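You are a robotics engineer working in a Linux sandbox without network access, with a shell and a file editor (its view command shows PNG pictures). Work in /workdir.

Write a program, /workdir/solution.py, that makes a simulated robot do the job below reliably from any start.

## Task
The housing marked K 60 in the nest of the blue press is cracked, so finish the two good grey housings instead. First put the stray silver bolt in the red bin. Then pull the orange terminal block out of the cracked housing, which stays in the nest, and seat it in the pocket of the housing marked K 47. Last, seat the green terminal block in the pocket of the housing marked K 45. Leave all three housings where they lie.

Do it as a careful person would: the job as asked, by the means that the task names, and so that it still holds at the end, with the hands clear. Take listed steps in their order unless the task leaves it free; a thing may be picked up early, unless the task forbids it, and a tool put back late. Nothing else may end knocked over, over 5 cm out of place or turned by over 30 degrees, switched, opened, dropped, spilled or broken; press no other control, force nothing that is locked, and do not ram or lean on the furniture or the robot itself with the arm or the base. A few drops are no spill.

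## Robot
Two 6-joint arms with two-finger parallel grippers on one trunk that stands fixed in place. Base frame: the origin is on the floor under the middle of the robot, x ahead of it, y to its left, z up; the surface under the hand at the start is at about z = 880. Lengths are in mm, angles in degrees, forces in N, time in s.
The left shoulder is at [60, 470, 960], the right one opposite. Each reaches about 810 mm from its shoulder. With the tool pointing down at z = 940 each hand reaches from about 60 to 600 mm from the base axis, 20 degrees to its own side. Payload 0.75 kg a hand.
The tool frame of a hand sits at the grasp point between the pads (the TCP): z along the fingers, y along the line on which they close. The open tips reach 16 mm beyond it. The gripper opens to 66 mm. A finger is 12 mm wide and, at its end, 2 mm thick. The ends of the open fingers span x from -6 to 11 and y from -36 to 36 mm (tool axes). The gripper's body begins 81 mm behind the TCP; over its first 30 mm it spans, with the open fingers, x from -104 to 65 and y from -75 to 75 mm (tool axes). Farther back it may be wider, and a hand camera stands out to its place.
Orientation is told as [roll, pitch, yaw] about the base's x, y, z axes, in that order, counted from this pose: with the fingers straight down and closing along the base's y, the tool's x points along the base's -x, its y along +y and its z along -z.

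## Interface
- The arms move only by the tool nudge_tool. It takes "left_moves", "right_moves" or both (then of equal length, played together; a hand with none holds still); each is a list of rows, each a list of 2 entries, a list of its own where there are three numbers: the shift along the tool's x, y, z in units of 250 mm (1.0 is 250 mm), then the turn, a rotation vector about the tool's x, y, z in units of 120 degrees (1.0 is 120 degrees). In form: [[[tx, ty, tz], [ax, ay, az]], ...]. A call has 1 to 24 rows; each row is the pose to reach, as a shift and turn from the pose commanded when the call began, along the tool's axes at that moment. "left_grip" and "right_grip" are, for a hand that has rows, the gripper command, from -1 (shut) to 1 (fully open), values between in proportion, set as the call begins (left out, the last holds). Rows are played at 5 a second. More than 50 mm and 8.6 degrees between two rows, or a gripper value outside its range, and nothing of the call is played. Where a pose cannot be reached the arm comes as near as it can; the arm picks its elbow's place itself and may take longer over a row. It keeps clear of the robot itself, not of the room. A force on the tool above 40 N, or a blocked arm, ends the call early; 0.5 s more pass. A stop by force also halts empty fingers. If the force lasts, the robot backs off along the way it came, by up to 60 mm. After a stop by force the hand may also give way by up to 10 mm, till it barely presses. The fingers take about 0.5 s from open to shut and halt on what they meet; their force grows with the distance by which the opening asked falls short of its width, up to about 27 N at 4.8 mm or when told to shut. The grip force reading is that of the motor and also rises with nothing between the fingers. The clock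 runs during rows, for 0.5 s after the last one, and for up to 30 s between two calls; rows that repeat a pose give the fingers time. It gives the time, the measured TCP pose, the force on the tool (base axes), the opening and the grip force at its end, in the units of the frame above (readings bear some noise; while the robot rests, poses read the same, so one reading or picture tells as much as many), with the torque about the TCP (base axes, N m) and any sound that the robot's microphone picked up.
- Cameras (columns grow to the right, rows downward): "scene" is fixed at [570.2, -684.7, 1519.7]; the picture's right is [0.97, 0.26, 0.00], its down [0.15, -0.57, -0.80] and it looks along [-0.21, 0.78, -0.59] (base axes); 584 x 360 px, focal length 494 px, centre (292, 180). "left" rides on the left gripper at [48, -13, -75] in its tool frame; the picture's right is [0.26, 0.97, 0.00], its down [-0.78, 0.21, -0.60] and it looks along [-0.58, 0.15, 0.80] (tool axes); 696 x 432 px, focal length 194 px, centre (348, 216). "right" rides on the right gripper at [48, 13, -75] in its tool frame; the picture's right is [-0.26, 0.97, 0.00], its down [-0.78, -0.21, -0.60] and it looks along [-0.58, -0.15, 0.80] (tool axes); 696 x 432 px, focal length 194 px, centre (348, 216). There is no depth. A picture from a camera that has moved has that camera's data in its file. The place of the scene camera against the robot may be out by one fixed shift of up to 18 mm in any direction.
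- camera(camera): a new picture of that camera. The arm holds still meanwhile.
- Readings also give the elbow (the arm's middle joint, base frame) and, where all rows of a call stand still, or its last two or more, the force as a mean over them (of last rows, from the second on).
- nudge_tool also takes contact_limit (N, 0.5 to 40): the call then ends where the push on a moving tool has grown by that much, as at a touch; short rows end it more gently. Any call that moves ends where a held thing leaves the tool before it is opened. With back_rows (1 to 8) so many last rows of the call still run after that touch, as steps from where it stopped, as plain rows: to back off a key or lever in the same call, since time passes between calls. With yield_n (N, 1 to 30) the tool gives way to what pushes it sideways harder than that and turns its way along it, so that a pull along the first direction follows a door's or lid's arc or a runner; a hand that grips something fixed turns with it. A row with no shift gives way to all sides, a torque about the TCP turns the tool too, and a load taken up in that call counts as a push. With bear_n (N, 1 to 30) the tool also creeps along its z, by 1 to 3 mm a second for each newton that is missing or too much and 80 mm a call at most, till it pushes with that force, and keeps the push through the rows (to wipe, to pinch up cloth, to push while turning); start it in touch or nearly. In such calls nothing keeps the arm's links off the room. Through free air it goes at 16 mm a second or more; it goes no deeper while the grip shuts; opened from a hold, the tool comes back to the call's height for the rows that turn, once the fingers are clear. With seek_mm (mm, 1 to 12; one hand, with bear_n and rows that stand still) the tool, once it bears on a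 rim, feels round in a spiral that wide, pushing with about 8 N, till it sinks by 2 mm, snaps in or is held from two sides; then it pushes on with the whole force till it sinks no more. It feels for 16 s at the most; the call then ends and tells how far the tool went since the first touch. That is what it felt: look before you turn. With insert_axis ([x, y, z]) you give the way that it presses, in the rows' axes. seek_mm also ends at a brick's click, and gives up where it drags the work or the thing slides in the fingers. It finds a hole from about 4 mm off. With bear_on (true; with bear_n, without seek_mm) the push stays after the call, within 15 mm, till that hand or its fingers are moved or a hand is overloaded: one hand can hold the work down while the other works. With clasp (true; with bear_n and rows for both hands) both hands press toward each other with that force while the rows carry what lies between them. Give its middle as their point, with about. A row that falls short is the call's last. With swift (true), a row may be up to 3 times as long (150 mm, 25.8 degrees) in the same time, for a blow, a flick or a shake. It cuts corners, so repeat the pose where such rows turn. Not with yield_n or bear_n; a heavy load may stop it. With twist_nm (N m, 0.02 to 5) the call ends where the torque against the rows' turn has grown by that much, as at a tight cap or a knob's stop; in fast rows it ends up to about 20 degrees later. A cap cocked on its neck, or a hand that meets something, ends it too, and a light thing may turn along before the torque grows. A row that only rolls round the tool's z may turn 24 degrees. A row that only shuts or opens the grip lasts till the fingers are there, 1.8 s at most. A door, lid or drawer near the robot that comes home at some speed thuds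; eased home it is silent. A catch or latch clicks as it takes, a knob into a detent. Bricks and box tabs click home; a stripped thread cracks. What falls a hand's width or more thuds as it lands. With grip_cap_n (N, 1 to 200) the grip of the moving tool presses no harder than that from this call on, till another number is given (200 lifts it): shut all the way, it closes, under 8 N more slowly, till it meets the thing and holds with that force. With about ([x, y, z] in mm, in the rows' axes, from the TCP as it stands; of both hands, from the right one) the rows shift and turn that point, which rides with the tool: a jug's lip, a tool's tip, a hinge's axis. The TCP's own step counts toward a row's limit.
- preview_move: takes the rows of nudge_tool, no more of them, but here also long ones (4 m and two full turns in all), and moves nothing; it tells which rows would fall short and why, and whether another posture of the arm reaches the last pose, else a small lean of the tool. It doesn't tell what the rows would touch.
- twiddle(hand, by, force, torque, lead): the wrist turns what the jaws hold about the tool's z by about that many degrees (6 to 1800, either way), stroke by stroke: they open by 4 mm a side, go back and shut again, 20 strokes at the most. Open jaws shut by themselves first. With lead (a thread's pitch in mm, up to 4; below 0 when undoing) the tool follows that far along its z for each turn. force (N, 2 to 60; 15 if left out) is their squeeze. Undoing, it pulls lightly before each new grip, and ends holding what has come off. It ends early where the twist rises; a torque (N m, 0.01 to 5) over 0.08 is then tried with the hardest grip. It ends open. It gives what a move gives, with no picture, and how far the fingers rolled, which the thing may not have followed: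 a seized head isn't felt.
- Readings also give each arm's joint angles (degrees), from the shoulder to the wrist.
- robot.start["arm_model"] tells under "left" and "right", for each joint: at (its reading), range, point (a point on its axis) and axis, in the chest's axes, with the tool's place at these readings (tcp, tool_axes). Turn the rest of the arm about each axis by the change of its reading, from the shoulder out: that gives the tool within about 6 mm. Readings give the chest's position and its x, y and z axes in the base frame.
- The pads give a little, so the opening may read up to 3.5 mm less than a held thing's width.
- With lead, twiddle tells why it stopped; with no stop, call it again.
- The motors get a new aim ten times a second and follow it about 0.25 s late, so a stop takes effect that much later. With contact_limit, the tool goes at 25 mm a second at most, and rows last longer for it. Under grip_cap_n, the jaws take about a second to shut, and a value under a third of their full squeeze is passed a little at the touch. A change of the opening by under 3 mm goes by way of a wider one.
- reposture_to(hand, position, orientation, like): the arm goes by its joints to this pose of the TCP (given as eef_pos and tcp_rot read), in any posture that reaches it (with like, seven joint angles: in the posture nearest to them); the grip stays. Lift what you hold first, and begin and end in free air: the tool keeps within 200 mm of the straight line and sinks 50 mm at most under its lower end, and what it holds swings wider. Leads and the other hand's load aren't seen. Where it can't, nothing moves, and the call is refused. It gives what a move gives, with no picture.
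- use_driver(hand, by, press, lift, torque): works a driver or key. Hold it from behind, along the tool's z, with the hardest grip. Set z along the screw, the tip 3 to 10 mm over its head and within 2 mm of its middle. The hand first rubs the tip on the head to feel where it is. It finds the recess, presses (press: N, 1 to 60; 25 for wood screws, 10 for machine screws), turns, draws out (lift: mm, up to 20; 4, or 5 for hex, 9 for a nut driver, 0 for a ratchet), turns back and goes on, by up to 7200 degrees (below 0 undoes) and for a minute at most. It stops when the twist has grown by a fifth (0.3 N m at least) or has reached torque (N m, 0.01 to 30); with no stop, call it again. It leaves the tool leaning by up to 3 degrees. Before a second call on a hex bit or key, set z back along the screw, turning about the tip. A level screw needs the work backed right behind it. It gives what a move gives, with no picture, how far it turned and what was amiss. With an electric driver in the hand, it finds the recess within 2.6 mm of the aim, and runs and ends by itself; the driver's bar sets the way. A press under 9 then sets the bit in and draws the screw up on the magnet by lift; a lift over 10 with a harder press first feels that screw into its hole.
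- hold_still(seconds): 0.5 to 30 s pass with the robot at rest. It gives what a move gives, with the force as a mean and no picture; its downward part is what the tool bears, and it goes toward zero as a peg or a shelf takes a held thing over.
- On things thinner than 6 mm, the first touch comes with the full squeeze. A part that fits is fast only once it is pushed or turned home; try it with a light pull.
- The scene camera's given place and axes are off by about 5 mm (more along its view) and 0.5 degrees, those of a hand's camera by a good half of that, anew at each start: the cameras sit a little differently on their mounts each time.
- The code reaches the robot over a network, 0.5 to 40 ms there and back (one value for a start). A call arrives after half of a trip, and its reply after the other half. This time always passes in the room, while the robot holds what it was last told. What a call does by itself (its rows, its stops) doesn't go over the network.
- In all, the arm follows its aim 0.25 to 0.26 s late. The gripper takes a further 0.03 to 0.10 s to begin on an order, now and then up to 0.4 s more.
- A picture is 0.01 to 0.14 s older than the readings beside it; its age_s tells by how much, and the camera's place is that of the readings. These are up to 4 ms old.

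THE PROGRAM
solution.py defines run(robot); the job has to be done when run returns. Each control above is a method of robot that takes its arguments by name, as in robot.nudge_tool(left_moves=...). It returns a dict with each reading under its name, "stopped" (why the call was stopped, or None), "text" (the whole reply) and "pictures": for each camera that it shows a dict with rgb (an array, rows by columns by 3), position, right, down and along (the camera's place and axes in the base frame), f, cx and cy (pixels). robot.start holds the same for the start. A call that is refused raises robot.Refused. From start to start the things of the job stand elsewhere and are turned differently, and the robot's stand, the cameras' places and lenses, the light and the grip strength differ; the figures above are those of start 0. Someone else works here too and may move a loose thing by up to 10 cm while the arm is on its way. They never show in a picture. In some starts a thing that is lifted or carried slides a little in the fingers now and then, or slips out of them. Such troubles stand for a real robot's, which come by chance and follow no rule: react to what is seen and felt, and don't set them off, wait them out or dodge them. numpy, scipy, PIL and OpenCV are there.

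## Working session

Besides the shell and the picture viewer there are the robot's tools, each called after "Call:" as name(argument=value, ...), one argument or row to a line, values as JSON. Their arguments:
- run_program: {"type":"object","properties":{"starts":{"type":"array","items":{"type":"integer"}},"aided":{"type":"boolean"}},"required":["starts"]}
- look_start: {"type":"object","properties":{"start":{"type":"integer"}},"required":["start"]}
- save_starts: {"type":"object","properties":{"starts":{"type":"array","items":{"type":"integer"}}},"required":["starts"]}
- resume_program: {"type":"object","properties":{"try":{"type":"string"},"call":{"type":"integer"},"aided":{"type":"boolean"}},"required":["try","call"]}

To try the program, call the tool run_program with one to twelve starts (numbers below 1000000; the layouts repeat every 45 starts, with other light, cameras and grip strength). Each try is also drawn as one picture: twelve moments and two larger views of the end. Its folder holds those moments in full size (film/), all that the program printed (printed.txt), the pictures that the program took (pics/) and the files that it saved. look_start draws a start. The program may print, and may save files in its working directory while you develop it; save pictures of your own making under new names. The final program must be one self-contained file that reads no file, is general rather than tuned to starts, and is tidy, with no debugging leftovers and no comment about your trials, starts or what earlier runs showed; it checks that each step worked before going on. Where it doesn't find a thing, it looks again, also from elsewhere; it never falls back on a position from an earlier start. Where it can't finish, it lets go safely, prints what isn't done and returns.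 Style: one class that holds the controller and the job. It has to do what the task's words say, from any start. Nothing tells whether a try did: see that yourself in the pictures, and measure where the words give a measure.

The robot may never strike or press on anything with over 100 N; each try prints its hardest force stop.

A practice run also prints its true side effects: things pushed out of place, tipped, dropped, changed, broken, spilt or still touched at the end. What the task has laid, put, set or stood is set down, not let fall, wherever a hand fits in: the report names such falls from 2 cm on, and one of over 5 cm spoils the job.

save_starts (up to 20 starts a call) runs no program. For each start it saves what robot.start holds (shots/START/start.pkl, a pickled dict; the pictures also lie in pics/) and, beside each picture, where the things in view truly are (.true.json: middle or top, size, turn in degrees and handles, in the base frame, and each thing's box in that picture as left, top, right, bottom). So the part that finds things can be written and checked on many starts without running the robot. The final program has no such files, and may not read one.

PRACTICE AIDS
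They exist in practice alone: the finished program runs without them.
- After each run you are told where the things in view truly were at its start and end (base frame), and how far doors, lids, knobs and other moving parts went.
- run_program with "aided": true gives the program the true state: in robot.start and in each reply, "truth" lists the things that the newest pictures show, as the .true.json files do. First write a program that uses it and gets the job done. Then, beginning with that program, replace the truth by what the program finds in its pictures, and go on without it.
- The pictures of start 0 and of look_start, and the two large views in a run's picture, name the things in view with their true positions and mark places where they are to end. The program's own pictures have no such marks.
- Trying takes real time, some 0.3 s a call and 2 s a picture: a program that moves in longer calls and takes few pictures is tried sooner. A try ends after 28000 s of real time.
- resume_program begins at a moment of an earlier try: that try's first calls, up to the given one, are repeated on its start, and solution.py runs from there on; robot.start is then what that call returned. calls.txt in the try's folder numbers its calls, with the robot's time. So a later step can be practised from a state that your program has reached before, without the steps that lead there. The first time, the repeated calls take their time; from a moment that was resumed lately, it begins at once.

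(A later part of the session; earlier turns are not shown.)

```bash
cd /workdir; cat dev/p3.py; sed -n 1,330p dev/p4.py
```

```text
# -------------------------------------------------------------------------------------- arms

UPPER_ARM, FOREARM, HAND_LENGTH = 305.85, 300.0, 199.7
FINGERS_DOWN = np.diag([-1.0, 1.0, -1.0])
FINGERTIP = np.array([3.0, 0.0, 16.0])
FULL_OPENING = 66.0
# Joints: waist, shoulder (from upright), elbow, forearm roll, wrist bend, wrist roll.
JOINTS_LOW = np.array([-110, -60, 17, -150, 18, -168])
JOINTS_HIGH = np.array([110, 79, 150, 150, 118, 168])
# With a straighter elbow, the arm reads its own friction as a large force and may stop for it.
STRETCHED, EASY_REACH = 36.0, 576.0
# How far friction keeps each joint from its aim after it has turned up or down, and what the
# arm's weight adds to that at the shoulder for each mm of reach.
JOINT_PLAY = np.array([[-0.2, -0.68, -0.45, -0.15, -0.2, -0.12], [0.2, 0.68, 0.5, 0.15, 0.3, 0.12]])
SHOULDER_SAG = np.array([0.0025, 0.0045])
# How far the joints may truly be from their readings.
OFFSET_SPREAD = np.array([1.0, 1.2, 1.8, 2.5, 2.5, 2.5])


def about(axis, angles):
    return spin(np.multiply.outer(angles, np.eye(3)["xyz".index(axis)]))


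def arm_tool(shoulder, joints):
    """The tool's pose for a posture, or for each of a stack."""
    waist, lean, bend, roll, flex, twist = np.moveaxis(np.asarray(joints, float), -1, 0)
    forearm = about("z", waist) @ about("y", lean + bend)
    axes = forearm @ about("z", roll) @ about("y", flex) @ about("z", twist)
    elbow = shoulder + UPPER_ARM * (about("z", waist) @ about("y", lean))[..., 2]
    wrist = elbow + FOREARM * forearm[..., 2]
    return pose(wrist + HAND_LENGTH * axes[..., 2], axes)


def arm_joints(shoulder, tool):
    """The joints for a pose or a stack of poses, with the elbow up and the wrist bent forward."""
    x, y, z = np.moveaxis(tool[..., :3, 3] - HAND_LENGTH * tool[..., :3, 2] - shoulder, -1, 0)
    stretch = (x * x + y * y + z * z - UPPER_ARM ** 2 - FOREARM ** 2) / (2 * UPPER_ARM * FOREARM)
    bend = np.arccos(np.clip(stretch, -1, 1))
    forearm_share = np.arctan2(FOREARM * np.sin(bend), UPPER_ARM + FOREARM * np.cos(bend))
    lean = np.arctan2(np.hypot(x, y), z) - forearm_share
    waist, lean, bend = np.degrees([np.arctan2(y, x), lean, bend])
    hand = about("y", -lean - bend) @ about("z", -waist) @ tool[..., :3, :3]
    wrist = np.degrees([np.arctan2(hand[..., 1, 2], hand[..., 0, 2]),
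                        np.arccos(np.clip(hand[..., 2, 2], -1, 1)),
                        np.arctan2(hand[..., 2, 1], -hand[..., 2, 0])])
    return np.stack([waist, lean, bend, *wrist], axis=-1)


def joint_lag(joints, play, way):
    """How far joints rest from their aims; way is 1 for those that turned up last, -1 for down."""
    lean, bend = np.radians([joints[..., 1:2], joints[..., 2:3]])
    reach = (UPPER_ARM * np.sin(lean) + FOREARM * np.sin(lean + bend)) * np.eye(6)[1]
    rising, falling = (friction + sag * reach for friction, sag in zip(play, SHOULDER_SAG))
    return (rising + falling) / 2 + way * (rising - falling) / 2


def joint_room(joints):
    return np.minimum(joints - JOINTS_LOW, JOINTS_HIGH - joints).min(axis=-1)


def stretch_costs(joints):
    return (np.maximum(STRETCHED - joints[..., 2], 0) / 9) ** 2


def swing_between(shoulder, start, end):
    """Poses between two others, as the joints turn evenly and the height changes evenly."""
    first, last = arm_joints(shoulder, np.array([start, end]))
    count = 2 + int(np.abs((last - first) * (3, 3, 2, 1.2, 1.2, 1.2)).max() / 8)
    tools = arm_tool(shoulder, np.linspace(first, last, count))
    tools[:, 2, 3] = np.linspace(start[2, 3], end[2, 3], count)
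    return tools[1:-1]


def lattice(low, high, spacing):
    """Points on the edges of a box."""
    ticks = [np.linspace(a, b, 1 + int(np.ceil((b - a) / spacing))) for a, b in zip(low, high)]
    points = np.array(list(product(*ticks)))
    return points[np.sum((points == low) | (points == high), axis=1) >= 2]


def hand_points(hand, opening):
    """Points on the fingers, the gripper, the cameras and the line of sight, in tool axes."""
    sections = [[np.interp(z, FINGER[::-1, 0], column[::-1]) for column in FINGER.T]
                for z in range(16, -73, -8)]
    finger = np.array([(x, opening / 2 + y, z) for z, x0, x1, y0, y1 in sections
                       for x, y in ((x0, y0), (x0, y1), ((x0 + x1) / 2, y1), (x1, y1), (x1, y0))])
    side = 1 if hand == "right" else -1
    return np.vstack([finger, finger * (1, -1, 1), lattice((-22, -75, -112), (22, 75, -81), 16),
                      lattice((45, 5, -94), (65, 25, -74), 10) * (1, side, 1),
                      lattice((-108, -23, -140), (-60, 23, -92), 24),
                      lattice((-30, -30, -215), (30, 30, -125), 30),
                      np.linspace((16, 4 * side, -25), (48, 13 * side, -75), 7)])


def box_distance(points, low, high):
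    """How far points are from a box; negative inside it."""
    beyond = np.maximum(np.float32(low) - points, points - np.float32(high))
    x, y, z = np.moveaxis(beyond, -1, 0)
    deepest = np.maximum(np.maximum(x, y), z)
    return np.where(deepest < 0, deepest, np.sqrt(sum(np.maximum(k, 0) ** 2 for k in (x, y, z))))


def distance_from(points, frame, boxes):
    local = np.float32(apply(inverse(frame), points))
    return np.min([box_distance(local, *box) for box in boxes], axis=0)


# ------------------------------------------------------------------------------------ grasps

SET_DOWN_TILTS = np.arange(-45, 56, 5)
# The places, against the middle of a pocket, at which a block is offered to it in turn.
FEELING_PATTERN = [(0, 0), (0, 0), (0, 0), (0.8, 0), (-0.8, 0), (0, 0.8), (0, -0.8),
                   (1, 1), (1, -1), (-1, 1), (-1, -1)]


def pointing(tip, heading, tilt, lean=0.0):
    """The tool with its fingertips at a place; tilt swings them from down toward the heading."""
    axes = about("z", heading) @ about("x", lean) @ FINGERS_DOWN @ about("y", -tilt)
    return pose(tip, axes) @ pose(-FINGERTIP)


def block_grasps(block, skews, depth):
    """Grips on a block from above, in its own frame. Skewed ones turn it as the fingers close."""
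    top = upper_side(block)
    half = np.abs(top) @ BLOCK_HALF
    side, skew, tilt = combinations((0, 90, 180, 270), skews, np.arange(-55, 76, 5))
    tip = np.outer(half[2] - depth + 5 * np.abs(np.sin(np.radians(tilt))), UP)
    width = 2 * np.where(side % 180, half[0], half[1])
    return SimpleNamespace(poses=pose(axes=top.T) @ pointing(tip, side + skew, tilt),
                           openings=width + 14 + np.abs(skew) / 3,
                           costs=(tilt / 50) ** 2 + np.abs(skew) / 8)


def bolt_grasps(bolt):
    """Grips across the bolt's thread, in its own frame."""
    turns = range(0, 360, 45 if bolt[2, 0] > 0.95 else 180)
    along, turn, tilt, lean, opening = combinations(range(-15, 16, 5), turns, range(-45, 46, 15),
                                                    (0, 12, -12, 24, -24), (20, 28))
    axis = apply(bolt, np.outer(along, (1, 0, 0)))
    dip = np.abs(np.sin(np.radians([lean, tilt])))
    lowest = BENCH + 2 + (dip[0] * opening / 2 + dip[1] * 5)
    tip = np.c_[axis[:, :2], np.maximum(axis[:, 2] - 8, lowest)]
    shallow = np.maximum(tip[:, 2] - axis[:, 2] + 6, 0)
    costs = (((along + 8 * bolt[2, 0]) / 14) ** 2 + (tilt / 40) ** 2 + (lean / 20) ** 2
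             + (28 - opening) / 10 + shallow ** 2 / 2)
    return SimpleNamespace(poses=inverse(bolt) @ pointing(tip, yaw_of(bolt) + turn, tilt, lean),
                           openings=opening, costs=costs)


def bin_grasps(_):
    """Pinches on the bin's walls, in its own frame."""
    wall, along, flip, tilt = combinations((0, 90, 180, 270), range(-50, 51, 25), (0, 180),
                                           range(-45, 46, 15))
    tip = np.outer(along, (1, 0, 0)) + (0, 93, BIN_HEIGHT - 20)
    return SimpleNamespace(poses=pose(axes=about("z", wall)) @ pointing(tip, flip, tilt),
                           openings=np.full(len(wall), 40.0),
                           costs=(along / 50) ** 2 + (tilt / 30) ** 2)


def set_down_costs(holds):
    """For blocks held so in the tool, how badly each of SET_DOWN_TILTS stands them upright."""
    upward = pointing((0, 0, 0), 0, SET_DOWN_TILTS)[:, 2, :3] @ holds[..., :3, :3]
    lean = np.degrees(np.arccos(np.clip(np.abs(upward).max(axis=-1), 0, 1)))
    quarter_turns = np.round(1 - upward[..., 2])
    return np.where(lean < 24, lean / 10 + (SET_DOWN_TILTS / 55) ** 4 + 10 * quarter_turns, np.inf)


def lowered_onto(tools, load, height):
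    """Tool poses, each moved up or down till the lowest point of its load is at a height."""
    return shifted(tools, np.outer(height - apply(tools, load)[..., 2].min(axis=1), UP))


# --------------------------------------------------------------------------------------- job

class Job:
    """The controller and the job. A step that meets a setback is taken up again."""

    HOVER = 95.0       # height from which a hand comes down on a thing
    PATIENCE = 500.0   # seconds for one step

    def __init__(self, robot):
        self.robot, self.state = robot, robot.start
        self.setbacks = (RuntimeError, ValueError, cv2.error, robot.Refused)
        chest = np.array(robot.start["chest position"])
        self.shoulder = {hand: chest + robot.start["arm_model"][hand]["point"][1] for hand in HANDS}
        self.mount = {hand: self.find_mount(hand) for hand in HANDS}

        # The pose each arm was last told, and how far its joints stay behind their aims.
        self.aim, self.aim_known, self.play = {}, {}, dict.fromkeys(HANDS, JOINT_PLAY)
        for hand in HANDS:
            self.guess_aim(hand)

        # How far the joints are from their readings, and the covariance of that estimate.
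        self.offsets = {hand: np.zeros(6) for hand in HANDS}
        self.doubt = {hand: np.diag(OFFSET_SPREAD ** 2) for hand in HANDS}

        self.hand = None                 # the working hand; the other one is parked
        self.held = None                 # what it holds, with its pose in the tool's frame
        self.things = {}                 # the poses of all other things
        self.bin_trail = [np.zeros(3)]   # the shifts of the bin from its place, one for each slide

    # ------------------------------------------------------------------------------- moving

    def reading(self, hand):
        axes = Rotation.from_euler("xyz", self.state[hand + "_tcp_rot"], degrees=True).as_matrix()
        return pose(self.state[hand + "_eef_pos"], axes @ FINGERS_DOWN)

    def joints(self, hand):
        return arm_joints(self.shoulder[hand], self.reading(hand))

    def tool(self):
        """The working hand's pose: its reading, corrected by what its camera has shown."""
        return arm_tool(self.shoulder[self.hand], self.joints(self.hand) + self.offsets[self.hand])

    def opening(self):
        return self.state[self.hand + "_opening"]

    def guess_aim(self, hand):
        """Guesses the pose that an arm was last told; its next free move puts the guess right."""
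        joints = self.joints(hand)
        aim = joints - joint_lag(joints, self.play[hand], 0)
        self.aim[hand], self.aim_known[hand] = arm_tool(self.shoulder[hand], aim), False

    def send(self, aims, retries=3, **options):
        """Plays poses. A stop is a setback, unless the readings show it to be a false alarm."""
        hand, rows, stride = self.hand, [], 30 if self.held else 48
        for aim in aims:
            rows += list(line_between(rows[-1] if rows else self.aim[hand], aim, stride, 8.4))
        while rows:
            steps = inverse(self.aim[hand]) @ rows[:24]
            moves = [[(step[:3, 3] / 250).tolist(), (turn_of(step[:3, :3]) / 120).tolist()]
                     for step in steps]
            self.state = self.robot.nudge_tool(**{hand + "_moves": moves}, **options)
            stopped, push = self.state["stopped"], self.state[hand + "_contact_force"]
            self.aim[hand] = self.aim[hand] @ steps[-1]
            if stopped:
                self.state = self.robot.hold_still(seconds=1.0)
                self.guess_aim(hand)
            self.check_hold()
            mere_friction = self.joints(hand)[2] < STRETCHED and push[2] < 15
            if not stopped:
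                rows = rows[24:]
            elif retries and (mere_friction or "left the tool" in stopped):
                retries -= 1
                gaps = [sum(gap_between(self.aim[hand], row)) for row in rows[:24]]
                rows = rows[np.argmin(gaps):]
            else:
                raise RuntimeError(stopped)

    def check_hold(self):
        if self.held and self.held.name != "bin" and self.opening() < 0.4 * self.held.width - 2:
            name, self.held = self.held.name, None
            self.things[name] = level(*self.tool()[:2, 3], BENCH + 10)
            raise RuntimeError(f"{name}: slipped out of the fingers")

    def grip(self, opening, rows=2):
        order = min(1, 2 * opening / FULL_OPENING - 1)
        self.send([self.aim[self.hand]] * rows, **{self.hand + "_grip": order})

    def follow(self, path, free=True):
        """Plays a path of poses, leading each joint by its play, which free moves teach it."""
        hand, shoulder = self.hand, self.shoulder[self.hand]
        joints = arm_joints(shoulder, np.array(path)) - self.offsets[hand]
        joints = np.vstack([self.joints(hand), joints])
        way = np.clip(np.diff(joints, axis=0) * len(path) / 0.1, -1, 1)
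        lag = joint_lag(joints, self.play[hand], np.vstack([way[0], way]))
        aims = arm_tool(shoulder, joints - lag)
        self.send([*aims, aims[-1]])
        miss = self.joints(hand) - joints[-1]
        if free and self.aim_known[hand]:
            lesson = np.clip(miss, -0.8, 0.8) * (0.2 + np.outer((0.1, -0.1), way[-1]))
            self.play[hand] = np.clip(self.play[hand] + lesson, JOINT_PLAY - 1.8, JOINT_PLAY + 1.8)
        elif free:
            self.aim[hand] = arm_tool(shoulder, joints[-1] - lag[-1] + miss)
            self.aim_known[hand] = True

    def move(self, goal, step=15):
        self.follow(line_between(self.tool(), goal, step))

    def press(self, goal):
        """A slow move that may end in contact."""
        self.follow(line_between(self.tool(), goal, 4), free=False)

    def sink(self, depth):
        """Lowers the hand, or leans on what it touches, by turning the shoulder alone."""
        hand, shoulder = self.hand, self.shoulder[self.hand]
        aim = arm_joints(shoulder, self.aim[hand])
        aim[1] = max(aim[1], self.joints(hand)[1] - self.play[hand][0, 1])
        turn = np.degrees(depth / np.linalg.norm(self.tool()[:2, 3] - shoulder[:2])) * np.eye(6)[1]
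        self.send(arm_tool(shoulder, np.linspace(aim, aim + turn, 4)))

    def above(self, hand, tools, height, straight=25):
        """Poses on the way out from tool poses: straight up at first, then also back."""
        shift = height * UP - 0.8 * max(0, height - straight) * tools[..., :3, 2] * (1, 1, 0)
        wrist = tools[..., :3, 3] - HAND_LENGTH * tools[..., :3, 2] - self.shoulder[hand]
        before, after = np.linalg.norm([wrist + 20 * UP, wrist + shift], axis=-1, keepdims=True)
        overreach = np.maximum(after - np.maximum(before, EASY_REACH), 0)
        return shifted(tools, shift - 1.2 * overreach * unit((wrist + shift) * (1, 1, 0)))

    def rise(self, height):
        heights = np.linspace(0, height, 2 + int(height / 15))[1:]
        self.follow([self.above(self.hand, self.tool(), each) for each in heights])

    def route(self, goal, cruise, straight):
        """Poses that lead out from here up to a cruising height, across, and down to the goal."""
        hand, points, legs = self.hand, self.body(), []
        for end, rising in ((self.tool(), straight), (goal, 25)):
            lift = max(0, cruise - apply(end, points)[:, 2].min())
            legs.append([self.above(hand, end, height, rising)
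                         for height in np.linspace(0, lift, 1 + int(np.ceil(lift / 20)))])
        up, down = legs
        across = swing_between(self.shoulder[hand], up[-1], down[-1])
        return np.array([self.tool(), *up[straight >= 0:], *across, *down[::-1]])

    def travel(self, goal):
        """Goes to a pose in free air by the lowest way that keeps clear of everything."""
        options = []
        for straight, cruise in product((25, -15), range(35 if self.held else 105, 230, 20)):
            way = self.route(goal, BENCH + cruise, straight)
            places = apply(way, self.body())
            gaps = self.clearance(places).min(axis=1)
            leaving, arriving = (gaps[end] + np.abs(places - places[end]).max(axis=(1, 2)) / 5
                                 for end in (0, -1))
            shortfall = np.max(np.minimum(30, np.minimum(leaving, arriving) - 4) - gaps)
            options.append((shortfall, gaps.min(), way))
            if shortfall <= 0:
                break
        shortfall, gap, way = min(options, key=lambda option: option[0])
        if shortfall > 5 and gap < 4:
            raise RuntimeError("no free way")
        self.follow(way[1:])

    def park(self):
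        if self.hand:
            if self.tool()[2, 3] < BENCH + 80:
                self.rise(40)
            self.travel(pointing(self.shoulder[self.hand] + (250, 0, 150), 0, 0))
            self.hand = None

    def work_with(self, hand):
        if hand != self.hand:
            self.park()
            self.hand = hand

    # ----------------------------------------------------------------------------- planning

    def body(self):
        """Points on the working hand and on what it holds, in the tool's frame."""
        points = hand_points(self.hand, self.opening())
        return np.vstack([points, self.load()]) if self.held else points

    def load(self):
        return apply(self.held.pose, lattice(*SOLIDS[self.held.name][-1], 14))

    def clearance(self, points, skip=()):
        """How far points are from the bench and from the things on it."""
        gaps = np.full(points.shape[:-1], 999.0) if "bench" in skip else points[..., 2] - BENCH
        for name, frame in self.things.items():
            if name not in skip:
                gaps = np.minimum(gaps, distance_from(points, frame, SOLIDS[name]))
        return gaps

    def inland(self, places):
        """How far places are from the bench's edge."""
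        return -distance_from(places, self.things["press"], [BENCH_SHADOW])

    def nearer_hand(self, place, lead=0):
        """The hand whose shoulder is nearer to a place; the working hand has a lead."""
        return min(HANDS, key=lambda hand: np.linalg.norm(place - self.shoulder[hand])
                   - lead * (hand == self.hand))

    def strain(self, hand, tools, openings, skip=()):
        """What speaks against each tool pose and its way out: joint limits and lack of room."""
        stages = np.array([self.above(hand, tools, height) for height in (0, 20, 55, self.HOVER)])
        joints = arm_joints(self.shoulder[hand], stages)
        spare = joint_room(joints).min(axis=0)
        possible = (spare > 0) & (np.ptp(joints, axis=0).max(axis=1) < 90)
        costs = 3 * np.maximum(1 - spare / 12, 0) ** 2 + stretch_costs(joints[1])
        costs[~possible] = np.inf
        openings = np.broadcast_to(openings, costs.shape)
        for opening in np.unique(openings[possible]):
            chosen = possible & (openings == opening)
            points = hand_points(hand, opening)
            behind_tips = FINGERTIP[2] - points[:, 2]
            places = apply(stages[:, chosen], points)
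            gaps = np.minimum(self.clearance(places, (*skip, "bench")),
                              np.where(behind_tips > 20, places[..., 2] - BENCH, 99))
            room = (gaps / np.minimum(2 + behind_tips / 10, 13)).min(axis=(0, 2))
            costs[chosen] += np.where(room > 0.1, 4 * np.maximum(1.5 - room, 0) ** 2, np.inf)
        return costs

    def ranked_grasps(self, name, grasps, sequel, skip):
        """Hands and grips for a thing, cheapest first; sequel gives the costs of what follows."""
        options = []
        for hand in HANDS:
            tools = self.things[name] @ grasps.poses
            costs = grasps.costs + self.strain(hand, tools, grasps.openings, skip)
            possible = np.isfinite(costs)
            if possible.any():
                costs[possible] += sequel(hand, grasps.poses[possible])
            if hand == self.hand:
                costs -= 0.7 * np.exp(-np.abs(tools - self.tool())[:, :3, :3].max(axis=(1, 2)))
            options += [SimpleNamespace(hand=hand, pose=grasps.poses[i], opening=grasps.openings[i],
                                        cost=costs[i]) for i in np.argsort(costs)[:25]]
        return sorted(options, key=lambda option: option.cost)

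    def seating_costs(self, hand, grasps, housing, skip=()):
        """What speaks against seating a block that is gripped so, without changing the grip."""
        tools = self.things[housing] @ SEATED @ grasps
        tips, eyes = apply(grasps, [FINGERTIP])[:, 0], (grasps @ self.mount[hand])[:, :3, 3]
        fitting = (tips[:, 2] > -1) & (eyes[:, 2] > 48) & (grasps[:, 2, 2] < -0.68)
        costs = np.full(len(grasps), np.inf)
        if fitting.any():
            openings = np.where(np.abs(grasps[fitting, 0, 1]) > 0.7, 43, 33)
            costs[fitting] = self.strain(hand, tools[fitting], openings, (housing, *skip))
        side_shows = np.clip((np.abs(eyes) - BLOCK_HALF)[:, :2].max(axis=1) / 15, 0, 1)
        return costs + np.maximum(75 - eyes[:, 2], 0) / 15 + 0.8 * (1 - side_shows)

    def viewpoints(self, place, count, spread):
        """The nearer hand, and poses from which its camera sees a place from different sides."""
        hand = self.nearer_hand(place, 40)
        heading, tilt = combinations(range(0, 360, 15), (0, 15, 30, 45, -15, -30, -45))
        tools = self.above(hand, pointing(place, heading, tilt), max(60, BENCH + 115 - place[2]))
        joints = arm_joints(self.shoulder[hand], tools)
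        gaps = self.clearance(apply(tools, hand_points(hand, FULL_OPENING))).min(axis=1)
        eyes = (tools @ self.mount[hand])[:, :3, 3]
        hidden = self.clearance(np.linspace(eyes, place, 40)[:-8], ["bench"]).min(axis=0) < 4
        effort = np.abs(tilt) / 20 + np.abs(joints[:, 5]) / 120 + 2 * stretch_costs(joints)
        costs = np.where((joint_room(joints) > 0) & (gaps > 22), effort + 10 * hidden, np.inf)
        chosen = []
        while len(chosen) < count and np.isfinite(costs.min()):
            chosen.append(costs.argmin())
            costs[np.linalg.norm(eyes - eyes[chosen[-1]], axis=1) < spread] = np.inf
        return hand, tools[chosen]

    # ------------------------------------------------------------------------------- seeing

    def find_mount(self, hand):
        """Where the camera truly sits on the hand, from the fingers' outline in its picture."""
        picture = self.robot.start["pictures"][hand]
        view = make_view(picture, inverse(self.reading(hand)) @ camera_pose(picture))
        view.rgb = np.minimum(view.rgb, 120)
        edges, slack = finger_edges(self.state[hand + "_opening"]), (3, 3, 3, 0.3, 0.3, 0.3)
        fits = [fit_edges(view, level(x, y, 0), edges, (12, 8, 5, 3, 2, 2), slack, expected=pose())
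                for x, y in ((0, 0), (3, 3), (3, -3), (-3, 3), (-3, -3))]
        return inverse(max(fits, key=lambda fit: fit.marks).pose) @ view.camera

    def look(self):
        picture = self.robot.camera(camera=self.hand)["pictures"][self.hand]
        view = make_view(picture, self.tool() @ self.mount[self.hand])
        view.blind = silhouette(view, finger_solids(self.tool(), self.opening()), 3)
        return view

    def look_at_scene(self):
        picture = self.robot.camera(camera="scene")["pictures"]["scene"]
        return make_view(picture, camera_pose(picture))

    def look_around(self, place, count, spread=60):
        """Views of a place from up to count sides, each taken only when it is asked for."""
        hand, tools = self.viewpoints(place, count, spread)
        for tool in tools:
            self.work_with(hand)
            self.travel(tool)
            if self.opening() < 45:
                self.grip(FULL_OPENING)
            yield self.look()

    def look_into(self, housing, count):
        """Views of a housing; the one in the nest is looked at from in front of the press."""
        return self.look_around(apply(self.things[housing], (0, -60 * (housing == NEST), 0)), count)

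    def level_on(self, view, frame, height, noise, top=np.eye(3)):
        """Learns the joints' offsets from a thing that lies flat at a known height.

        Corrects the view's camera, and gives the thing's corrected pose.
        """
        hand, before = self.hand, self.tool()
        postures = self.joints(hand) + self.offsets[hand] + np.eye(7, 6, -1)
        frames = arm_tool(self.shoulder[hand], postures) @ inverse(before) @ frame
        miss, *others = np.c_[frames[:, 2, 3] - height, np.degrees(frames[:, :2, :3] @ top[2])]
        effect = np.transpose(others - miss)
        doubt = self.doubt[hand] + np.diag((OFFSET_SPREAD / 25) ** 2)
        scatter = effect @ doubt @ effect.T + np.diag((0.5, 0.16, 0.16)) * noise ** 2
        gain = doubt @ effect.T @ inverse(scatter)
        self.offsets[hand] = self.offsets[hand] - gain @ miss
        self.doubt[hand] = doubt - gain @ effect @ doubt
        change = self.tool() @ inverse(before)
        view.camera = change @ view.camera
        return change @ frame

    def spot_housing(self, view, near, reach):
        """The pose of a loose housing within reach mm of where it was, or None."""
        grey = hiding(view, view.blind | coloured(view))
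        flat = level(*near[:2, 3], BENCH + RIM_HEIGHT, yaw_of(near))
        fit = fit_edges(grey, near, HOUSING_EDGES, (5, 3, 2, 2), (3, 3, 1.2, 0.3, 0.3, 1),
                        expected=flat)
        if (fit.share < 0.65 or fit.marks < 12) and reach:
            guesses = [near] + housing_guesses(view, near[:2, 3] - reach, near[:2, 3] + reach, 3)
            fit = max((fit_housing(grey, guess) for guess in guesses),
                      key=lambda fit: min(fit.marks, 60) - gap_between(near, fit.pose)[0] / 10)
```

```bash
cd /workdir; sed -n 330,660p dev/p4.py
```

```text
                      key=lambda fit: min(fit.marks, 60) - gap_between(near, fit.pose)[0] / 10)
        in_place = fit.count > 30 and gap_between(near, fit.pose)[0] < 2.5
        if fit.share > 0.55 and (fit.marks > 12 or in_place):
            return self.level_on(view, fit.pose, BENCH + RIM_HEIGHT, max(1, 120 / fit.count) ** 2)
        return None

    def see_housing(self, view, name, reach):
        frame = self.spot_housing(view, self.things[name], reach)
        if frame is None or read_label(view, frame) not in (name, None):
            return False
        self.things[name] = frame
        return True

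    def see_near_housing(self, view, place, radius=200):
        """Updates the housing nearest to a place, if it shows, and gives its name."""
        name = min(HOUSINGS, key=lambda name: np.linalg.norm(self.things[name][:3, 3] - place))
        near = np.linalg.norm(self.things[name][:3, 3] - place) < radius
        return name if near and self.see_housing(view, name, 120) else None

    def see_bin(self, view):
        """Updates the bin's pose where enough of it shows."""
        slack = (10, 10, 0.5, 0.3, 0.3, 3)
        fit = fit_bin(view, self.things["bin"], slack)
        red = np.mean(colour_mask(view, "red") & ~view.blind)
        if not fit.sure and red > 0.04 and (frame := find_bin(view)) is not None:
            fit = fit_bin(view, frame, slack)
        if fit.sure:
            self.things["bin"] = level(*fit.pose[:2, 3], BENCH, yaw_of(fit.pose))
        return fit.sure

    def note_nest(self, frame):
        self.things.update({"press": frame, NEST: frame, "orange": frame @ SEATED})

    def see_nest(self, view):
        """Updates the press and the cracked housing with the orange block in it."""
        frame, tint = self.things[NEST], TINTS["orange"]
        edges = np.vstack([NEST_EDGES, SEATED_EDGES])
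        if view.camera[2, 3] - frame[2, 3] > 55:
            fit = fit_housing(view, frame, edges, tint)
            for blob in colour_blobs(view, "orange", frame[2, 3] + 8)[:3]:
                if fit.share < 0.55 and np.linalg.norm(blob.place - frame[:3, 3]) < 70:
                    guess = level(*blob.place[:2], frame[2, 3], yaw_of(frame))
                    fit = fit_housing(view, guess, edges, tint)
        else:
            guess = slide_onto_edges(view, [frame], edges, 4, tint)
            fit = fit_edges(view, guess, edges, (4, 3, 2, 2), [1.5] * 3 + [0.1] * 3, tint, frame)
        if fit.share < 0.45 or fit.count < 25:
            return False
        noise = max(1, 120 / fit.count)
        self.note_nest(self.level_on(view, fit.pose, BENCH + NEST_RIM_HEIGHT, noise))
        return True

    def resting_blobs(self, view, colour):
        """Patches of a block's colour, each placed on the first surface that its ray comes to."""
        eye, shares = view.camera[:3, 3], np.linspace(0.2, 1, 41)
        blobs = colour_blobs(view, colour, BENCH + 14)
        for blob in blobs:
            ray = eye + np.outer(shares, blob.place - eye)
            borne = (self.clearance(ray - 15 * UP, (colour, "bin")) < 0) & (ray[:, 2] < BENCH + 75)
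            blob.place, blob.width = ray[borne.argmax()], blob.width * shares[borne.argmax()]
        return blobs

    def see_block(self, view, colour, afresh=False):
        """Updates a loose block's pose; afresh, it may lie anywhere in the view and on any side."""
        near = self.things[colour]
        self.see_near_housing(view, near[:3, 3], 110)
        by_bin = silhouette(view, solids_at(self.things["bin"], [BIN_BOX]), 25)
        view = hiding(view, view.blind | by_bin & colour_mask(view, "red"))
        fit = fit_block(view, colour, near, (4, 4, 4, 1.5, 1.5, 3))
        if afresh or not fit.sure:
            blobs = [blob for blob in self.resting_blobs(view, colour) if on_bench(blob.place)
                     and 15 < blob.width < 75 and np.linalg.norm(blob.place - near[:3, 3]) < 200]
            if not blobs:
                return False
            fit = find_block(view, colour, blobs[0])
            if not fit.sure or fit.marks < 6:
                self.things[colour] = fit.pose if fit.sure else level(*blobs[0].place)
                return False
        top = upper_side(fit.pose)
        flat = angle_between(fit.pose[:3, :3] @ top[2], UP) < 8
        if flat and self.clearance(np.r_[fit.pose[:2, 3], BENCH + 2], (colour, "bench")) > 8:
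            height = BENCH + np.abs(top[2]) @ BLOCK_HALF
            fit.pose = squared(self.level_on(view, fit.pose, height, 3.7, top), UP)
        self.things[colour] = fit.pose
        return True

    def see_held_block(self, view):
        """Measures how the block sits in the fingers, and hides it in the view."""
        tool = self.tool()
        expected = tool @ self.held.pose
        rims = [self.things[name][2, 3] for name in (NEST, *HOUSINGS)
                if level_gap(self.things[name], expected) < 8]
        fit = fit_held_block(view, self.held.name, expected, tool, max(rims, default=0))
        seen = fit.share > 0.45 and fit.cover > min(0.8, 1.35 - fit.share) and fit.marks > 4
        if seen:
            slid = np.any(np.greater(gap_between(expected, fit.pose), (2, 3)))
            frame = fit.pose if slid else nudged(expected, twist_between(expected, fit.pose) / 2)
            self.held.pose = inverse(tool) @ frame
        view.blind |= silhouette(view, [apply(tool @ self.held.pose, BLOCK_CORNERS)], 3)
        return seen

    def see_bolt(self, view):
        """Checks that the bolt still lies where it did, and corrects its place."""
        lie = bolt_lie(self.things["bolt"])
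        self.see_near_housing(view, lie[:3])
        lie, shine = (find_standing_bolt([view], lie[:3], 12) if lie[4] > 80 else
                      refine_bolt([view], lie, np.array([2, 2, 0.2, 1, 1])))
        if shine > 0.3:
            self.things["bolt"] = bolt_pose(lie)
        return shine > 0.3

    def is_seated(self, view, colour, housing):
        if not (self.see_nest(view) if housing == NEST else self.see_housing(view, housing, 120)):
            return False
        seat, slack = self.things[housing], (1, 1, 4, 3, 3, 2)
        fit = fit_edges(view, seat, SEATED_EDGES, (6, 4, 3, 2, 2), slack, TINTS[colour])
        miss = twist_between(seat, fit.pose)
        return fit.share > 0.55 and np.abs(miss[:3]).max() < 2.2 and np.abs(miss[3:]).max() < 5

    def sits_in(self, colour, housing):
        """Whether a block that was last seen at a housing is seated in it."""
        if level_gap(self.things[colour], self.things[housing]) >= 60:
            return False
        return any(self.is_seated(view, colour, housing) for view in self.look_into(housing, 2))

    def is_binned(self, name):
        return distance_from(self.things[name][:3, 3], self.things["bin"], [BIN_SHADOW]) < -6

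    # ------------------------------------------------------------------------------ finding

    def note_layout(self, view):
        """Notes the press, the bin and the green block where they are still unknown."""
        if "press" not in self.things and (frame := find_press(view)) is not None:
            self.note_nest(frame)
        if "bin" not in self.things and (frame := find_bin(view)) is not None:
            self.things["bin"] = frame
        if "green" not in self.things and (place := block_place(view, "green")) is not None:
            self.things["green"] = level(*place)

    def name_housing(self, guess):
        """Reads the label of a housing that was seen from afar, and gives the guess's error."""
        for view in self.look_around(apply(guess, (25, 0, 0)), 3):
            frame = self.spot_housing(view, guess, 120)
            if frame is not None and (name := read_label(view, frame)):
                self.things[name] = frame
                return frame[:3, 3] - guess[:3, 3]
        return None

    def survey(self):
        """Finds all but the bolt by the scene camera, and what it misses by the hands' cameras."""
        wanted = {"press", "bin", "green", *HOUSINGS}
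        first = self.look_at_scene()
        self.note_layout(first)
        for hand in HANDS:
            self.work_with(hand)
        self.park()
        second = self.look_at_scene()
        self.note_layout(second)
        guesses, nest = [], self.things.get(NEST, pose())
        for new in find_housings(first) + find_housings(second):
            if all(gap_between(new, old)[0] > 60 for old in (nest, *guesses)):
                guesses.append(new)
        guesses.sort(key=lambda guess: -guess[1, 3])
        errors = [error for error in map(self.name_housing, guesses)
                  if error is not None and np.linalg.norm(error) < 45]
        if errors:
            for name in self.things.keys() - set(HOUSINGS):
                self.things[name] = shifted(self.things[name], np.mean(errors, axis=0))
        for place in search_places(self.shoulder["right"]):
            if wanted <= self.things.keys():
                break
            for view in self.look_around(place + 70 * UP, 2):
                self.note_layout(view)
                for guess in find_housings(view):
                    if all(gap_between(guess, frame)[0] > 40 for frame in self.things.values()):
                        self.name_housing(guess)
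        if missing := wanted - self.things.keys():
            raise RuntimeError("not found: " + ", ".join(sorted(missing)))
        return True

    def inspect_block(self, colour, place, leads=2):
        """Looks at a place from up to three sides, and goes after a block that shows off it."""
        self.things[colour] = level(*place)
        for view in self.look_around(place, 3, spread=115):
            seen = self.see_block(view, colour, afresh=True)
            shown = np.r_[self.things[colour][:2, 3], BENCH + 15]
            self.see_bin(view)
            if leads and np.linalg.norm(shown - place) > 55:
                return self.inspect_block(colour, shown, leads - 1)
            if seen:
                return True
        return False

    def find_loose_block(self, colour):
        """Looks where the block was, then where the scene camera shows it, then everywhere."""
        last = self.things[colour][:3, 3]
        if self.inspect_block(colour, last):
            return
        self.park()
        shown = block_place(self.look_at_scene(), colour)
        places = ([] if shown is None else [shown]) + search_places(last)
        if not any(self.inspect_block(colour, place) for place in places):
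            raise RuntimeError(f"the {colour} block is not to be seen")

    def bench_views(self, place):
        """Three views of the bench around a place, brought into line by a housing if one shows."""
        views, anchors = [], []
        for view in self.look_around(place, 3):
            name = self.see_near_housing(view, place)
            self.see_bin(view)
            bench, *press = solids_at(self.things["press"], (BENCH_TOP, *PRESS_BOXES))
            elsewhere = silhouette(view, press, 5) | ~silhouette(view, [bench], 10)
            views.append(hiding(view, view.blind | elsewhere))
            anchors.append((name, self.things.get(name)))
        for view, (name, frame) in zip(views, anchors):
            if name and gap_between(frame, self.things[name])[0] < 12:
                view.camera = self.things[name] @ inverse(frame) @ view.camera
        return views

    def find_stray_bolt(self):
        """Looks where the bolt was, then round the housings, then all over the bench."""
        places = [self.things[name][:3, 3] for name in ("bolt", *HOUSINGS) if name in self.things]
        for place in places + search_places(places[0]):
            for _ in range(3):
                views = self.bench_views(place)
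                lie, shine = find_bolt(views, [self.things[name] for name in HOUSINGS])
                if shine < 0.6 and len(views) > 1:
                    standing, gleam = find_standing_bolt(views, place, 130)
                    if gleam > 0.5:
                        return bolt_pose(standing)
                if lie is None or max(glint(view, lie[None])[0] for view in views) < 0.5:
                    break
                if shine > 0.45 and np.linalg.norm(lie[:2] - place[:2]) < 75:
                    return bolt_pose(lie)
                place = lie[:3]
        raise RuntimeError("the bolt is not to be seen")

    # ----------------------------------------------------------- picking up and setting down

    def pick(self, name, grasps_for, sequel, see, skip):
        """Plans a grip, steers into it by the camera, and closes the fingers."""
        for _ in range(5):
            grasps = grasps_for(self.things[name])
            grasp = self.ranked_grasps(name, grasps, sequel, skip)[0]
            if name != "bin":
                unhindered = self.ranked_grasps(name, grasps, sequel, (*skip, "bin"))
                if self.make_room(name, unhindered, grasp):
                    continue
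            if np.isinf(grasp.cost):
                raise RuntimeError(f"{name}: no hand can get a grip")
            self.work_with(grasp.hand)
            hover = self.above(self.hand, self.things[name] @ grasp.pose, self.HOVER - 15)
            if np.all(np.less(gap_between(self.tool(), hover), (35, 14))):
                break
            self.travel(hover)
            self.track(name, see, 30 if name == "bin" else 60)
        else:
            raise RuntimeError(f"{name}: no settled plan for a grip")
        self.grip(grasp.opening)
        for height in (50, 25, 10, 0, 0, 0):
            goal = self.above(self.hand, self.things[name] @ grasp.pose, height)
            self.move(goal, 15 if height else 5)
            self.track(name, see, 12, close=height < 30 or name == "bin")
            if gap_between(self.tool(), self.things[name] @ grasp.pose)[0] < 1.6:
                break
        self.grip(0, rows=4)
        if self.opening() < (0.3 if name == "bin" else 5):
            self.grip(grasp.opening)
            raise RuntimeError(f"{name}: the fingers closed on nothing")
        self.held = SimpleNamespace(name=name, pose=inverse(self.tool()) @ self.things.pop(name),
                                    width=self.opening(), tries=0)

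    def track(self, name, see, tolerance, close=False):
        """Looks for a thing again on the way to it; from close by it need not show clearly."""
        before, view = self.things[name], self.look()
        seen = see(view)
        if not (seen or close) or gap_between(before, self.things[name])[0] > tolerance:
            raise RuntimeError(f"{name}: not where it was")
        if not seen:
            self.things[name] = before
        if name != "bin":
            self.see_bin(view)

    def pick_block(self, colour, housing, in_nest=False):
        """Grips a block so that it can be seated, or else so that it can be stood upright."""
        def sequel(hand, grasps):
            return np.minimum(self.seating_costs(hand, grasps, housing, [colour]),
                              4 + set_down_costs(inverse(grasps)).min(axis=1))

        if in_nest:
            self.pick(colour, lambda block: block_grasps(block, (0, 4, -4), 8.5), sequel,
                      self.see_nest, (colour, NEST))
        else:
            self.pick(colour, lambda block: block_grasps(block, (0, 10, -10, 22, -22), 9), sequel,
                      lambda view: self.see_block(view, colour), (colour,))
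            centred = shifted(self.held.pose, (0, -self.held.pose[1, 3], 0))
            self.held.pose = squared(centred, (0, 1, 0))

    def release(self, spare):
        held, self.held = self.held, None
        self.things[held.name] = self.tool() @ held.pose
        self.grip(self.opening() + spare, rows=3)

    def lay_down(self, goal):
        self.move(self.above(self.hand, goal, 25))
        self.move(raised(goal, 8), 8)
        self.press(raised(goal, -1))
        self.release(14)
        self.rise(self.HOVER - 15)

    def set_down(self, shoulder):
        """Puts what the hand holds on a free part of the bench, within easy reach of a shoulder."""
        hand, tool = self.hand, self.tool()
        spots = combinations(range(270, 640, 25), range(-450, 451, 25), [BENCH + 10]).T
        gaps = np.minimum(self.clearance(spots, ["bench"]), self.inland(spots) - 15)
        way, reach = np.linalg.norm([spots - tool[:3, 3], spots - shoulder], axis=2)
        spot_costs = way / 150 + np.maximum(75 - gaps, 0) / 12 + np.maximum(reach - 470, 0) / 40
        tilt_costs = set_down_costs(self.held.pose)
        spot, heading, tilt = np.int32(combinations(np.flatnonzero(gaps > 40), range(0, 360, 15),
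                                                    np.argsort(tilt_costs)[:3]))
        tools = pointing(spots[spot], heading, SET_DOWN_TILTS[tilt])
        tools = lowered_onto(tools, self.load(), BENCH)
        joints = arm_joints(self.shoulder[hand], tools)
        effort = np.abs(joints - arm_joints(self.shoulder[hand], tool)).max(axis=1) / 150
        costs = spot_costs[spot] + tilt_costs[tilt] + effort
        costs[joint_room(joints) <= 5] = np.inf
        likely = np.argsort(costs)[:600]
        costs = costs[likely] + self.strain(hand, tools[likely], self.opening() + 14)
        if np.isinf(costs.min()):
            raise RuntimeError("no free place on the bench")
        goal = tools[likely[costs.argmin()]]
```

```bash
cd /workdir; sed -n 660,940p dev/p4.py
```

```text
        goal = tools[likely[costs.argmin()]]
        self.travel(self.above(hand, goal, 40))
        self.lay_down(goal)

    # ------------------------------------------------------------------------------ the bin

    def place_in_bin(self):
        """The tool's pose for laying what it holds on the bin's floor."""
        sideways = (0, 20, -20, 40, -40)
        x, y, heading, tilt = combinations(sideways, sideways, range(0, 360, 30),
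                                           range(-30, 46, 15))
        tools = self.things["bin"] @ pointing(np.c_[x, y, 0 * x], heading, tilt)
        tools = lowered_onto(tools, self.load(), BENCH + BIN_FLOOR + 2)
        heights = (tools @ self.held.pose)[:, 2, 3] - BENCH
        turning = np.abs(tools - self.tool())[:, :3, :3].max(axis=(1, 2))
        costs = (self.strain(self.hand, tools, self.opening() + 14) + (x * x + y * y) / 1000
                 + heights / 6 + turning)
        if np.isinf(costs.min()):
            raise RuntimeError("the bin is out of reach")
        return tools[costs.argmin()]

    def lay_bolt_in_bin(self):
        for _ in range(3):
            before, goal = self.things["bin"], self.place_in_bin()
            self.travel(self.above(self.hand, goal, self.HOVER + 15))
            seen = self.see_bin(self.look())
            if not seen and (frame := find_bin(self.look_at_scene())) is not None:
                self.things["bin"] = frame
            if gap_between(before, self.things["bin"])[0] < 25:
                break
        goal = self.place_in_bin()
        self.travel(self.above(self.hand, goal, self.HOVER))
        self.lay_down(goal)
        view, lie = self.look(), bolt_lie(self.things["bolt"])
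        lie, shine = refine_bolt([view], lie, np.array([10, 10, 3, 15, 10]))
        if shine > 0.4:
            self.things["bolt"] = bolt_pose(lie)
        if not self.see_bin(view) and shine <= 0.4:
            raise RuntimeError("neither the bolt nor the bin is in sight")

    def free_slides(self, shifts, margin):
        """The shifts by which the bin can slide without nearing a thing or the bench's edge."""
        frame = self.things["bin"]
        free = self.inland(frame[:3, 3] + shifts) >= min(70, self.inland(frame[:3, 3]))
        stages = np.linspace(0, shifts, 8)[:, :, None]
        for name in self.things.keys() - {"bin"}:
            points = np.vstack([lattice(*box, 20) for box in SOLIDS[name]])
            points = apply(self.things[name], points)
            points = points[points[:, 2] < BENCH + BIN_HEIGHT]
            if len(points) and not self.is_binned(name):
                gaps = distance_from(points - stages, frame, [BIN_SHADOW]).min(axis=2)
                free &= gaps.min(axis=0) >= np.minimum(margin, gaps[0] - 1.5)
        return shifts[free]

    def crowding(self, name, grasp, shifts):
        """How much the bin would be in the way of a grip after each of several shifts."""
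        way = np.array([self.above(grasp.hand, self.things[name] @ grasp.pose, height)
                        for height in (0, 25, 55)])
        points = apply(way, hand_points(grasp.hand, grasp.opening)).reshape(-1, 3)
        points = points[points[:, 2] < BENCH + BIN_HEIGHT + 25]
        gaps = distance_from(points - shifts[:, None], self.things["bin"], [BIN_BOX]).min(axis=1)
        return np.where(gaps > 3, (np.maximum(24 - gaps, 0) / 7) ** 2, np.inf)

    def make_room(self, name, grasps, hindered):
        """Slides the bin out of the way of a grip, if that is much better than the hindered one."""
        present = hindered.cost + self.crowding(name, hindered, np.zeros((1, 3)))[0] / 2
        if present < grasps[0].cost + 4 or self.is_binned(name):
            return False
        heading, distance = combinations(range(0, 360, 15), (25, 45, 65, 90, 120))
        shifts = self.free_slides(about("z", heading)[:, :, 0] * distance[:, None], 18)
        costs = np.min([each.cost + self.crowding(name, each, shifts) for each in grasps], axis=0)
        costs += np.linalg.norm([shifts, self.bin_trail[-1] + shifts], axis=2).sum(axis=0) / 150
        helps = costs.min(initial=np.inf) + 3 < present
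        if helps:
            self.slide_bin(shifts[costs.argmin()])
        return helps

    def slide_bin(self, shift):
        def sequel(hand, grasps):
            return self.strain(hand, shifted(self.things["bin"], shift) @ grasps, 40, ["bin"])

        self.pick("bin", bin_grasps, sequel, self.see_bin, ())
        start = self.tool()
        try:
            self.move(shifted(start, shift + 3 * UP), 8)
        finally:
            self.bin_trail.append(self.bin_trail[-1] + (self.tool() - start)[:3, 3] * (1, 1, 0))
            self.release(30)
        self.rise(60)
        self.see_bin(self.look())

    def return_bin(self):
        """Slides the bin back to its place, or else as far back along its trail as it can go."""
        errors = combinations(range(-24, 25, 6), range(-24, 25, 6), [0]).T
        for stop, place in enumerate(self.bin_trail):
            back = place - self.bin_trail[-1]
            if np.linalg.norm(back) < 20:
                break
            shifts = self.free_slides(back + errors, 8)
            misses = np.linalg.norm(shifts - back, axis=1)
            if misses.min(initial=np.inf) < np.linalg.norm(back) - 15:
                self.slide_bin(shifts[misses.argmin()])
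                del self.bin_trail[max(stop, 1):-1]
                break
        return np.linalg.norm(self.bin_trail[-1]) < 40

    # ---------------------------------------------------------------------------- inserting

    def misfit(self, housing, reach=0):
        """Measures the held block's shift and turn from its seat, in the housing's axes."""
        before, view = self.things[housing], self.look()
        seen = [self.see_held_block(view), self.see_housing(view, housing, reach)]
        if not (all(seen) if reach else any(seen)):
            raise RuntimeError(f"{housing}: block and pocket are not both in sight")
        if level_gap(before, self.things[housing]) > 20:
            raise RuntimeError(f"{housing}: not where it was")
        misfit = twist_between(SEATED, inverse(self.things[housing]) @ self.tool() @ self.held.pose)
        if np.linalg.norm(misfit[3:]) > 12:
            raise RuntimeError(f"{housing}: the block is turned against the pocket")
        return misfit

    def depth_in(self, housing):
        """How far the highest corner of the held block's underside is below the pocket's rim."""
        return -apply(nudged(SEATED, self.misfit(housing)), BLOCK_CORNERS[::2])[:, 2].max()

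    def over_seat(self, housing, height, aside=(0, 0)):
        """The tool's pose that holds the block at a height over its seat."""
        return self.things[housing] @ shifted(SEATED, (*aside, height)) @ inverse(self.held.pose)

    def sighting_pose(self, housing):
        """A pose over a housing from which the fingers and the held block hide little of it."""
        hand, sideways = self.hand, (0, 20, -20, 40, -40, 60, -60)
        shifts = combinations(sideways, sideways, [0]).T
        tools = shifted(self.above(hand, self.over_seat(housing, 0), 55), shifts)
        view = make_view(self.robot.start["pictures"][hand], self.mount[hand])
        view.blind = silhouette(view, finger_solids(pose(), self.opening()) + [self.load()], 6)
        shown = [min(len(visible_edges(view, frame, HOUSING_EDGES)[0]), 200)
                 for frame in inverse(tools) @ self.things[housing]]
        gaps = self.clearance(apply(tools, self.body())).min(axis=1)
        joints = arm_joints(self.shoulder[hand], tools)
        merits = shown - np.linalg.norm(shifts, axis=1) - 30 * stretch_costs(joints)
        possible = (joint_room(joints) > 0) & (gaps >= min(20, gaps[0]))
        return tools[np.where(possible, merits, -np.inf).argmax()]

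    def enter_pocket(self, housing, aside):
        """Lines the block up just over the rim and lowers it; tells whether it went in."""
        for _ in range(4):
            self.move(self.over_seat(housing, POCKET_DEPTH + 4, aside), 6)
            misfit = self.misfit(housing)
            if np.abs(misfit[:2] - aside).max() < 0.8 and np.abs(misfit[3:]).max() < 2.5:
                break
        self.press(self.over_seat(housing, POCKET_DEPTH - 3.5, aside))
        if self.depth_in(housing) < 1.2:
            return False
        self.press(self.over_seat(housing, POCKET_DEPTH - 7, aside))
        return self.depth_in(housing) > 3.5

    def insert(self, housing):
        """Brings the held block into a pocket, presses it home and lets go."""
        self.travel(self.sighting_pose(housing))
        self.misfit(housing, 130)
        self.travel(self.over_seat(housing, 28))
        self.misfit(housing)
        if not any(self.enter_pocket(housing, aside) for aside in FEELING_PATTERN):
            raise RuntimeError(f"{housing}: the block does not enter the pocket")
        self.press(self.over_seat(housing, 1))
        unloaded = self.aim[self.hand]
        for _ in range(3):
            self.sink(3)
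            if self.misfit(housing)[2] < 1.2:
                break
        self.send([unloaded])
        self.release(6)
        self.move(raised(self.tool(), 20), 7)
        self.rise(30)

    # -------------------------------------------------------------------------------- steps

    def bin_bolt(self):
        if not self.held:
            self.things["bolt"] = self.find_stray_bolt()
            if not self.is_binned("bolt"):
                self.pick("bolt", bolt_grasps, lambda hand, grasps: 0, self.see_bolt, ("bolt",))
                self.rise(self.HOVER)
        if self.held:
            self.lay_bolt_in_bin()
        if self.is_binned("bolt"):
            del self.things["bolt"]
        return "bolt" not in self.things

    def pull_orange(self):
        if self.held or gap_between(self.things["orange"], self.things[NEST] @ SEATED)[0] > 5:
            return True
        for view in self.look_into(NEST, 3):
            if self.see_nest(view):
                self.see_bin(view)
                break
        self.pick_block("orange", "K 47", in_nest=True)
        start, nest = self.tool(), self.things[NEST]
        self.move(raised(start, 18), 4)
        view = self.look()
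        self.see_held_block(view)
        stayed, lifted = (fit_edges(view, frame, NEST_EDGES, (4, 3, 2, 2), [1.5] * 6).count
                          for frame in (nest, self.tool() @ inverse(start) @ nest))
        if lifted > stayed + 15:
            self.lay_down(start)
            raise RuntimeError("the cracked housing came up with the block")
        self.rise(16)
        return True

    def seat(self, colour, housing):
        """Takes a block one stage nearer to its seat, and tells whether it is seated."""
        if not self.held and self.sits_in(colour, housing):
            return True
        if not self.held and colour == "orange" and self.sits_in(colour, NEST):
            self.pull_orange()
        if not self.held:
            self.find_loose_block(colour)
            self.pick_block(colour, housing)
            self.rise(30)
            self.see_held_block(self.look())
        self.held.tries += 1
        in_vain = self.held.tries > 3
        if in_vain or self.seating_costs(self.hand, inverse(self.held.pose)[None], housing)[0] > 9:
            self.set_down(self.shoulder[self.nearer_hand(self.things[housing][:3, 3])])
            views = self.look_into(housing, 3)
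            if in_vain and not any(self.see_housing(view, housing, 130) for view in views):
                raise RuntimeError(f"{housing} is not to be seen")
            return False
        self.insert(housing)
        return self.is_seated(self.look(), colour, housing)

    def clear_hands(self):
        if self.held:
            self.set_down(self.shoulder[self.hand])
        self.park()
        return True

    def attempt(self, step, tries):
        """Takes a step up again and again till it has worked, or its tries or time are spent."""
        deadline = self.state["time_s"] + self.PATIENCE
        while tries and self.state["time_s"] < deadline:
            tries -= 1
            try:
                if step():
                    return True
            except self.setbacks as setback:
                print("Setback:", setback)
                with suppress(*self.setbacks):
                    if self.hand and self.tool()[2, 3] < BENCH + 110:
                        self.rise(35)
        return False

    def run(self):
        steps = [("finding the things on the bench", self.survey, 2),
                 ("putting the bolt in the red bin", self.bin_bolt, 14),
                 ("pulling the orange block out of K 60", self.pull_orange, 8),
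                 ("seating the orange block in K 47", lambda: self.seat("orange", "K 47"), 20),
                 ("seating the green block in K 45", lambda: self.seat("green", "K 45"), 20)]
        undone = [name for name, _, _ in steps]
        for name, step, tries in steps:
            if undone == [name]:
                self.attempt(self.return_bin, 3)
            if not self.attempt(step, tries):
                break
            undone.remove(name)
        if self.held:
            self.attempt(self.clear_hands, 3)
        if not self.attempt(self.return_bin, 3):
            undone.append("sliding the bin back")
        if not self.attempt(self.clear_hands, 3):
            undone.append("clearing the hands")
        print("Not done: " + "; ".join(undone) if undone else "The job is done.")


def run(robot):
    Job(robot).run()
```

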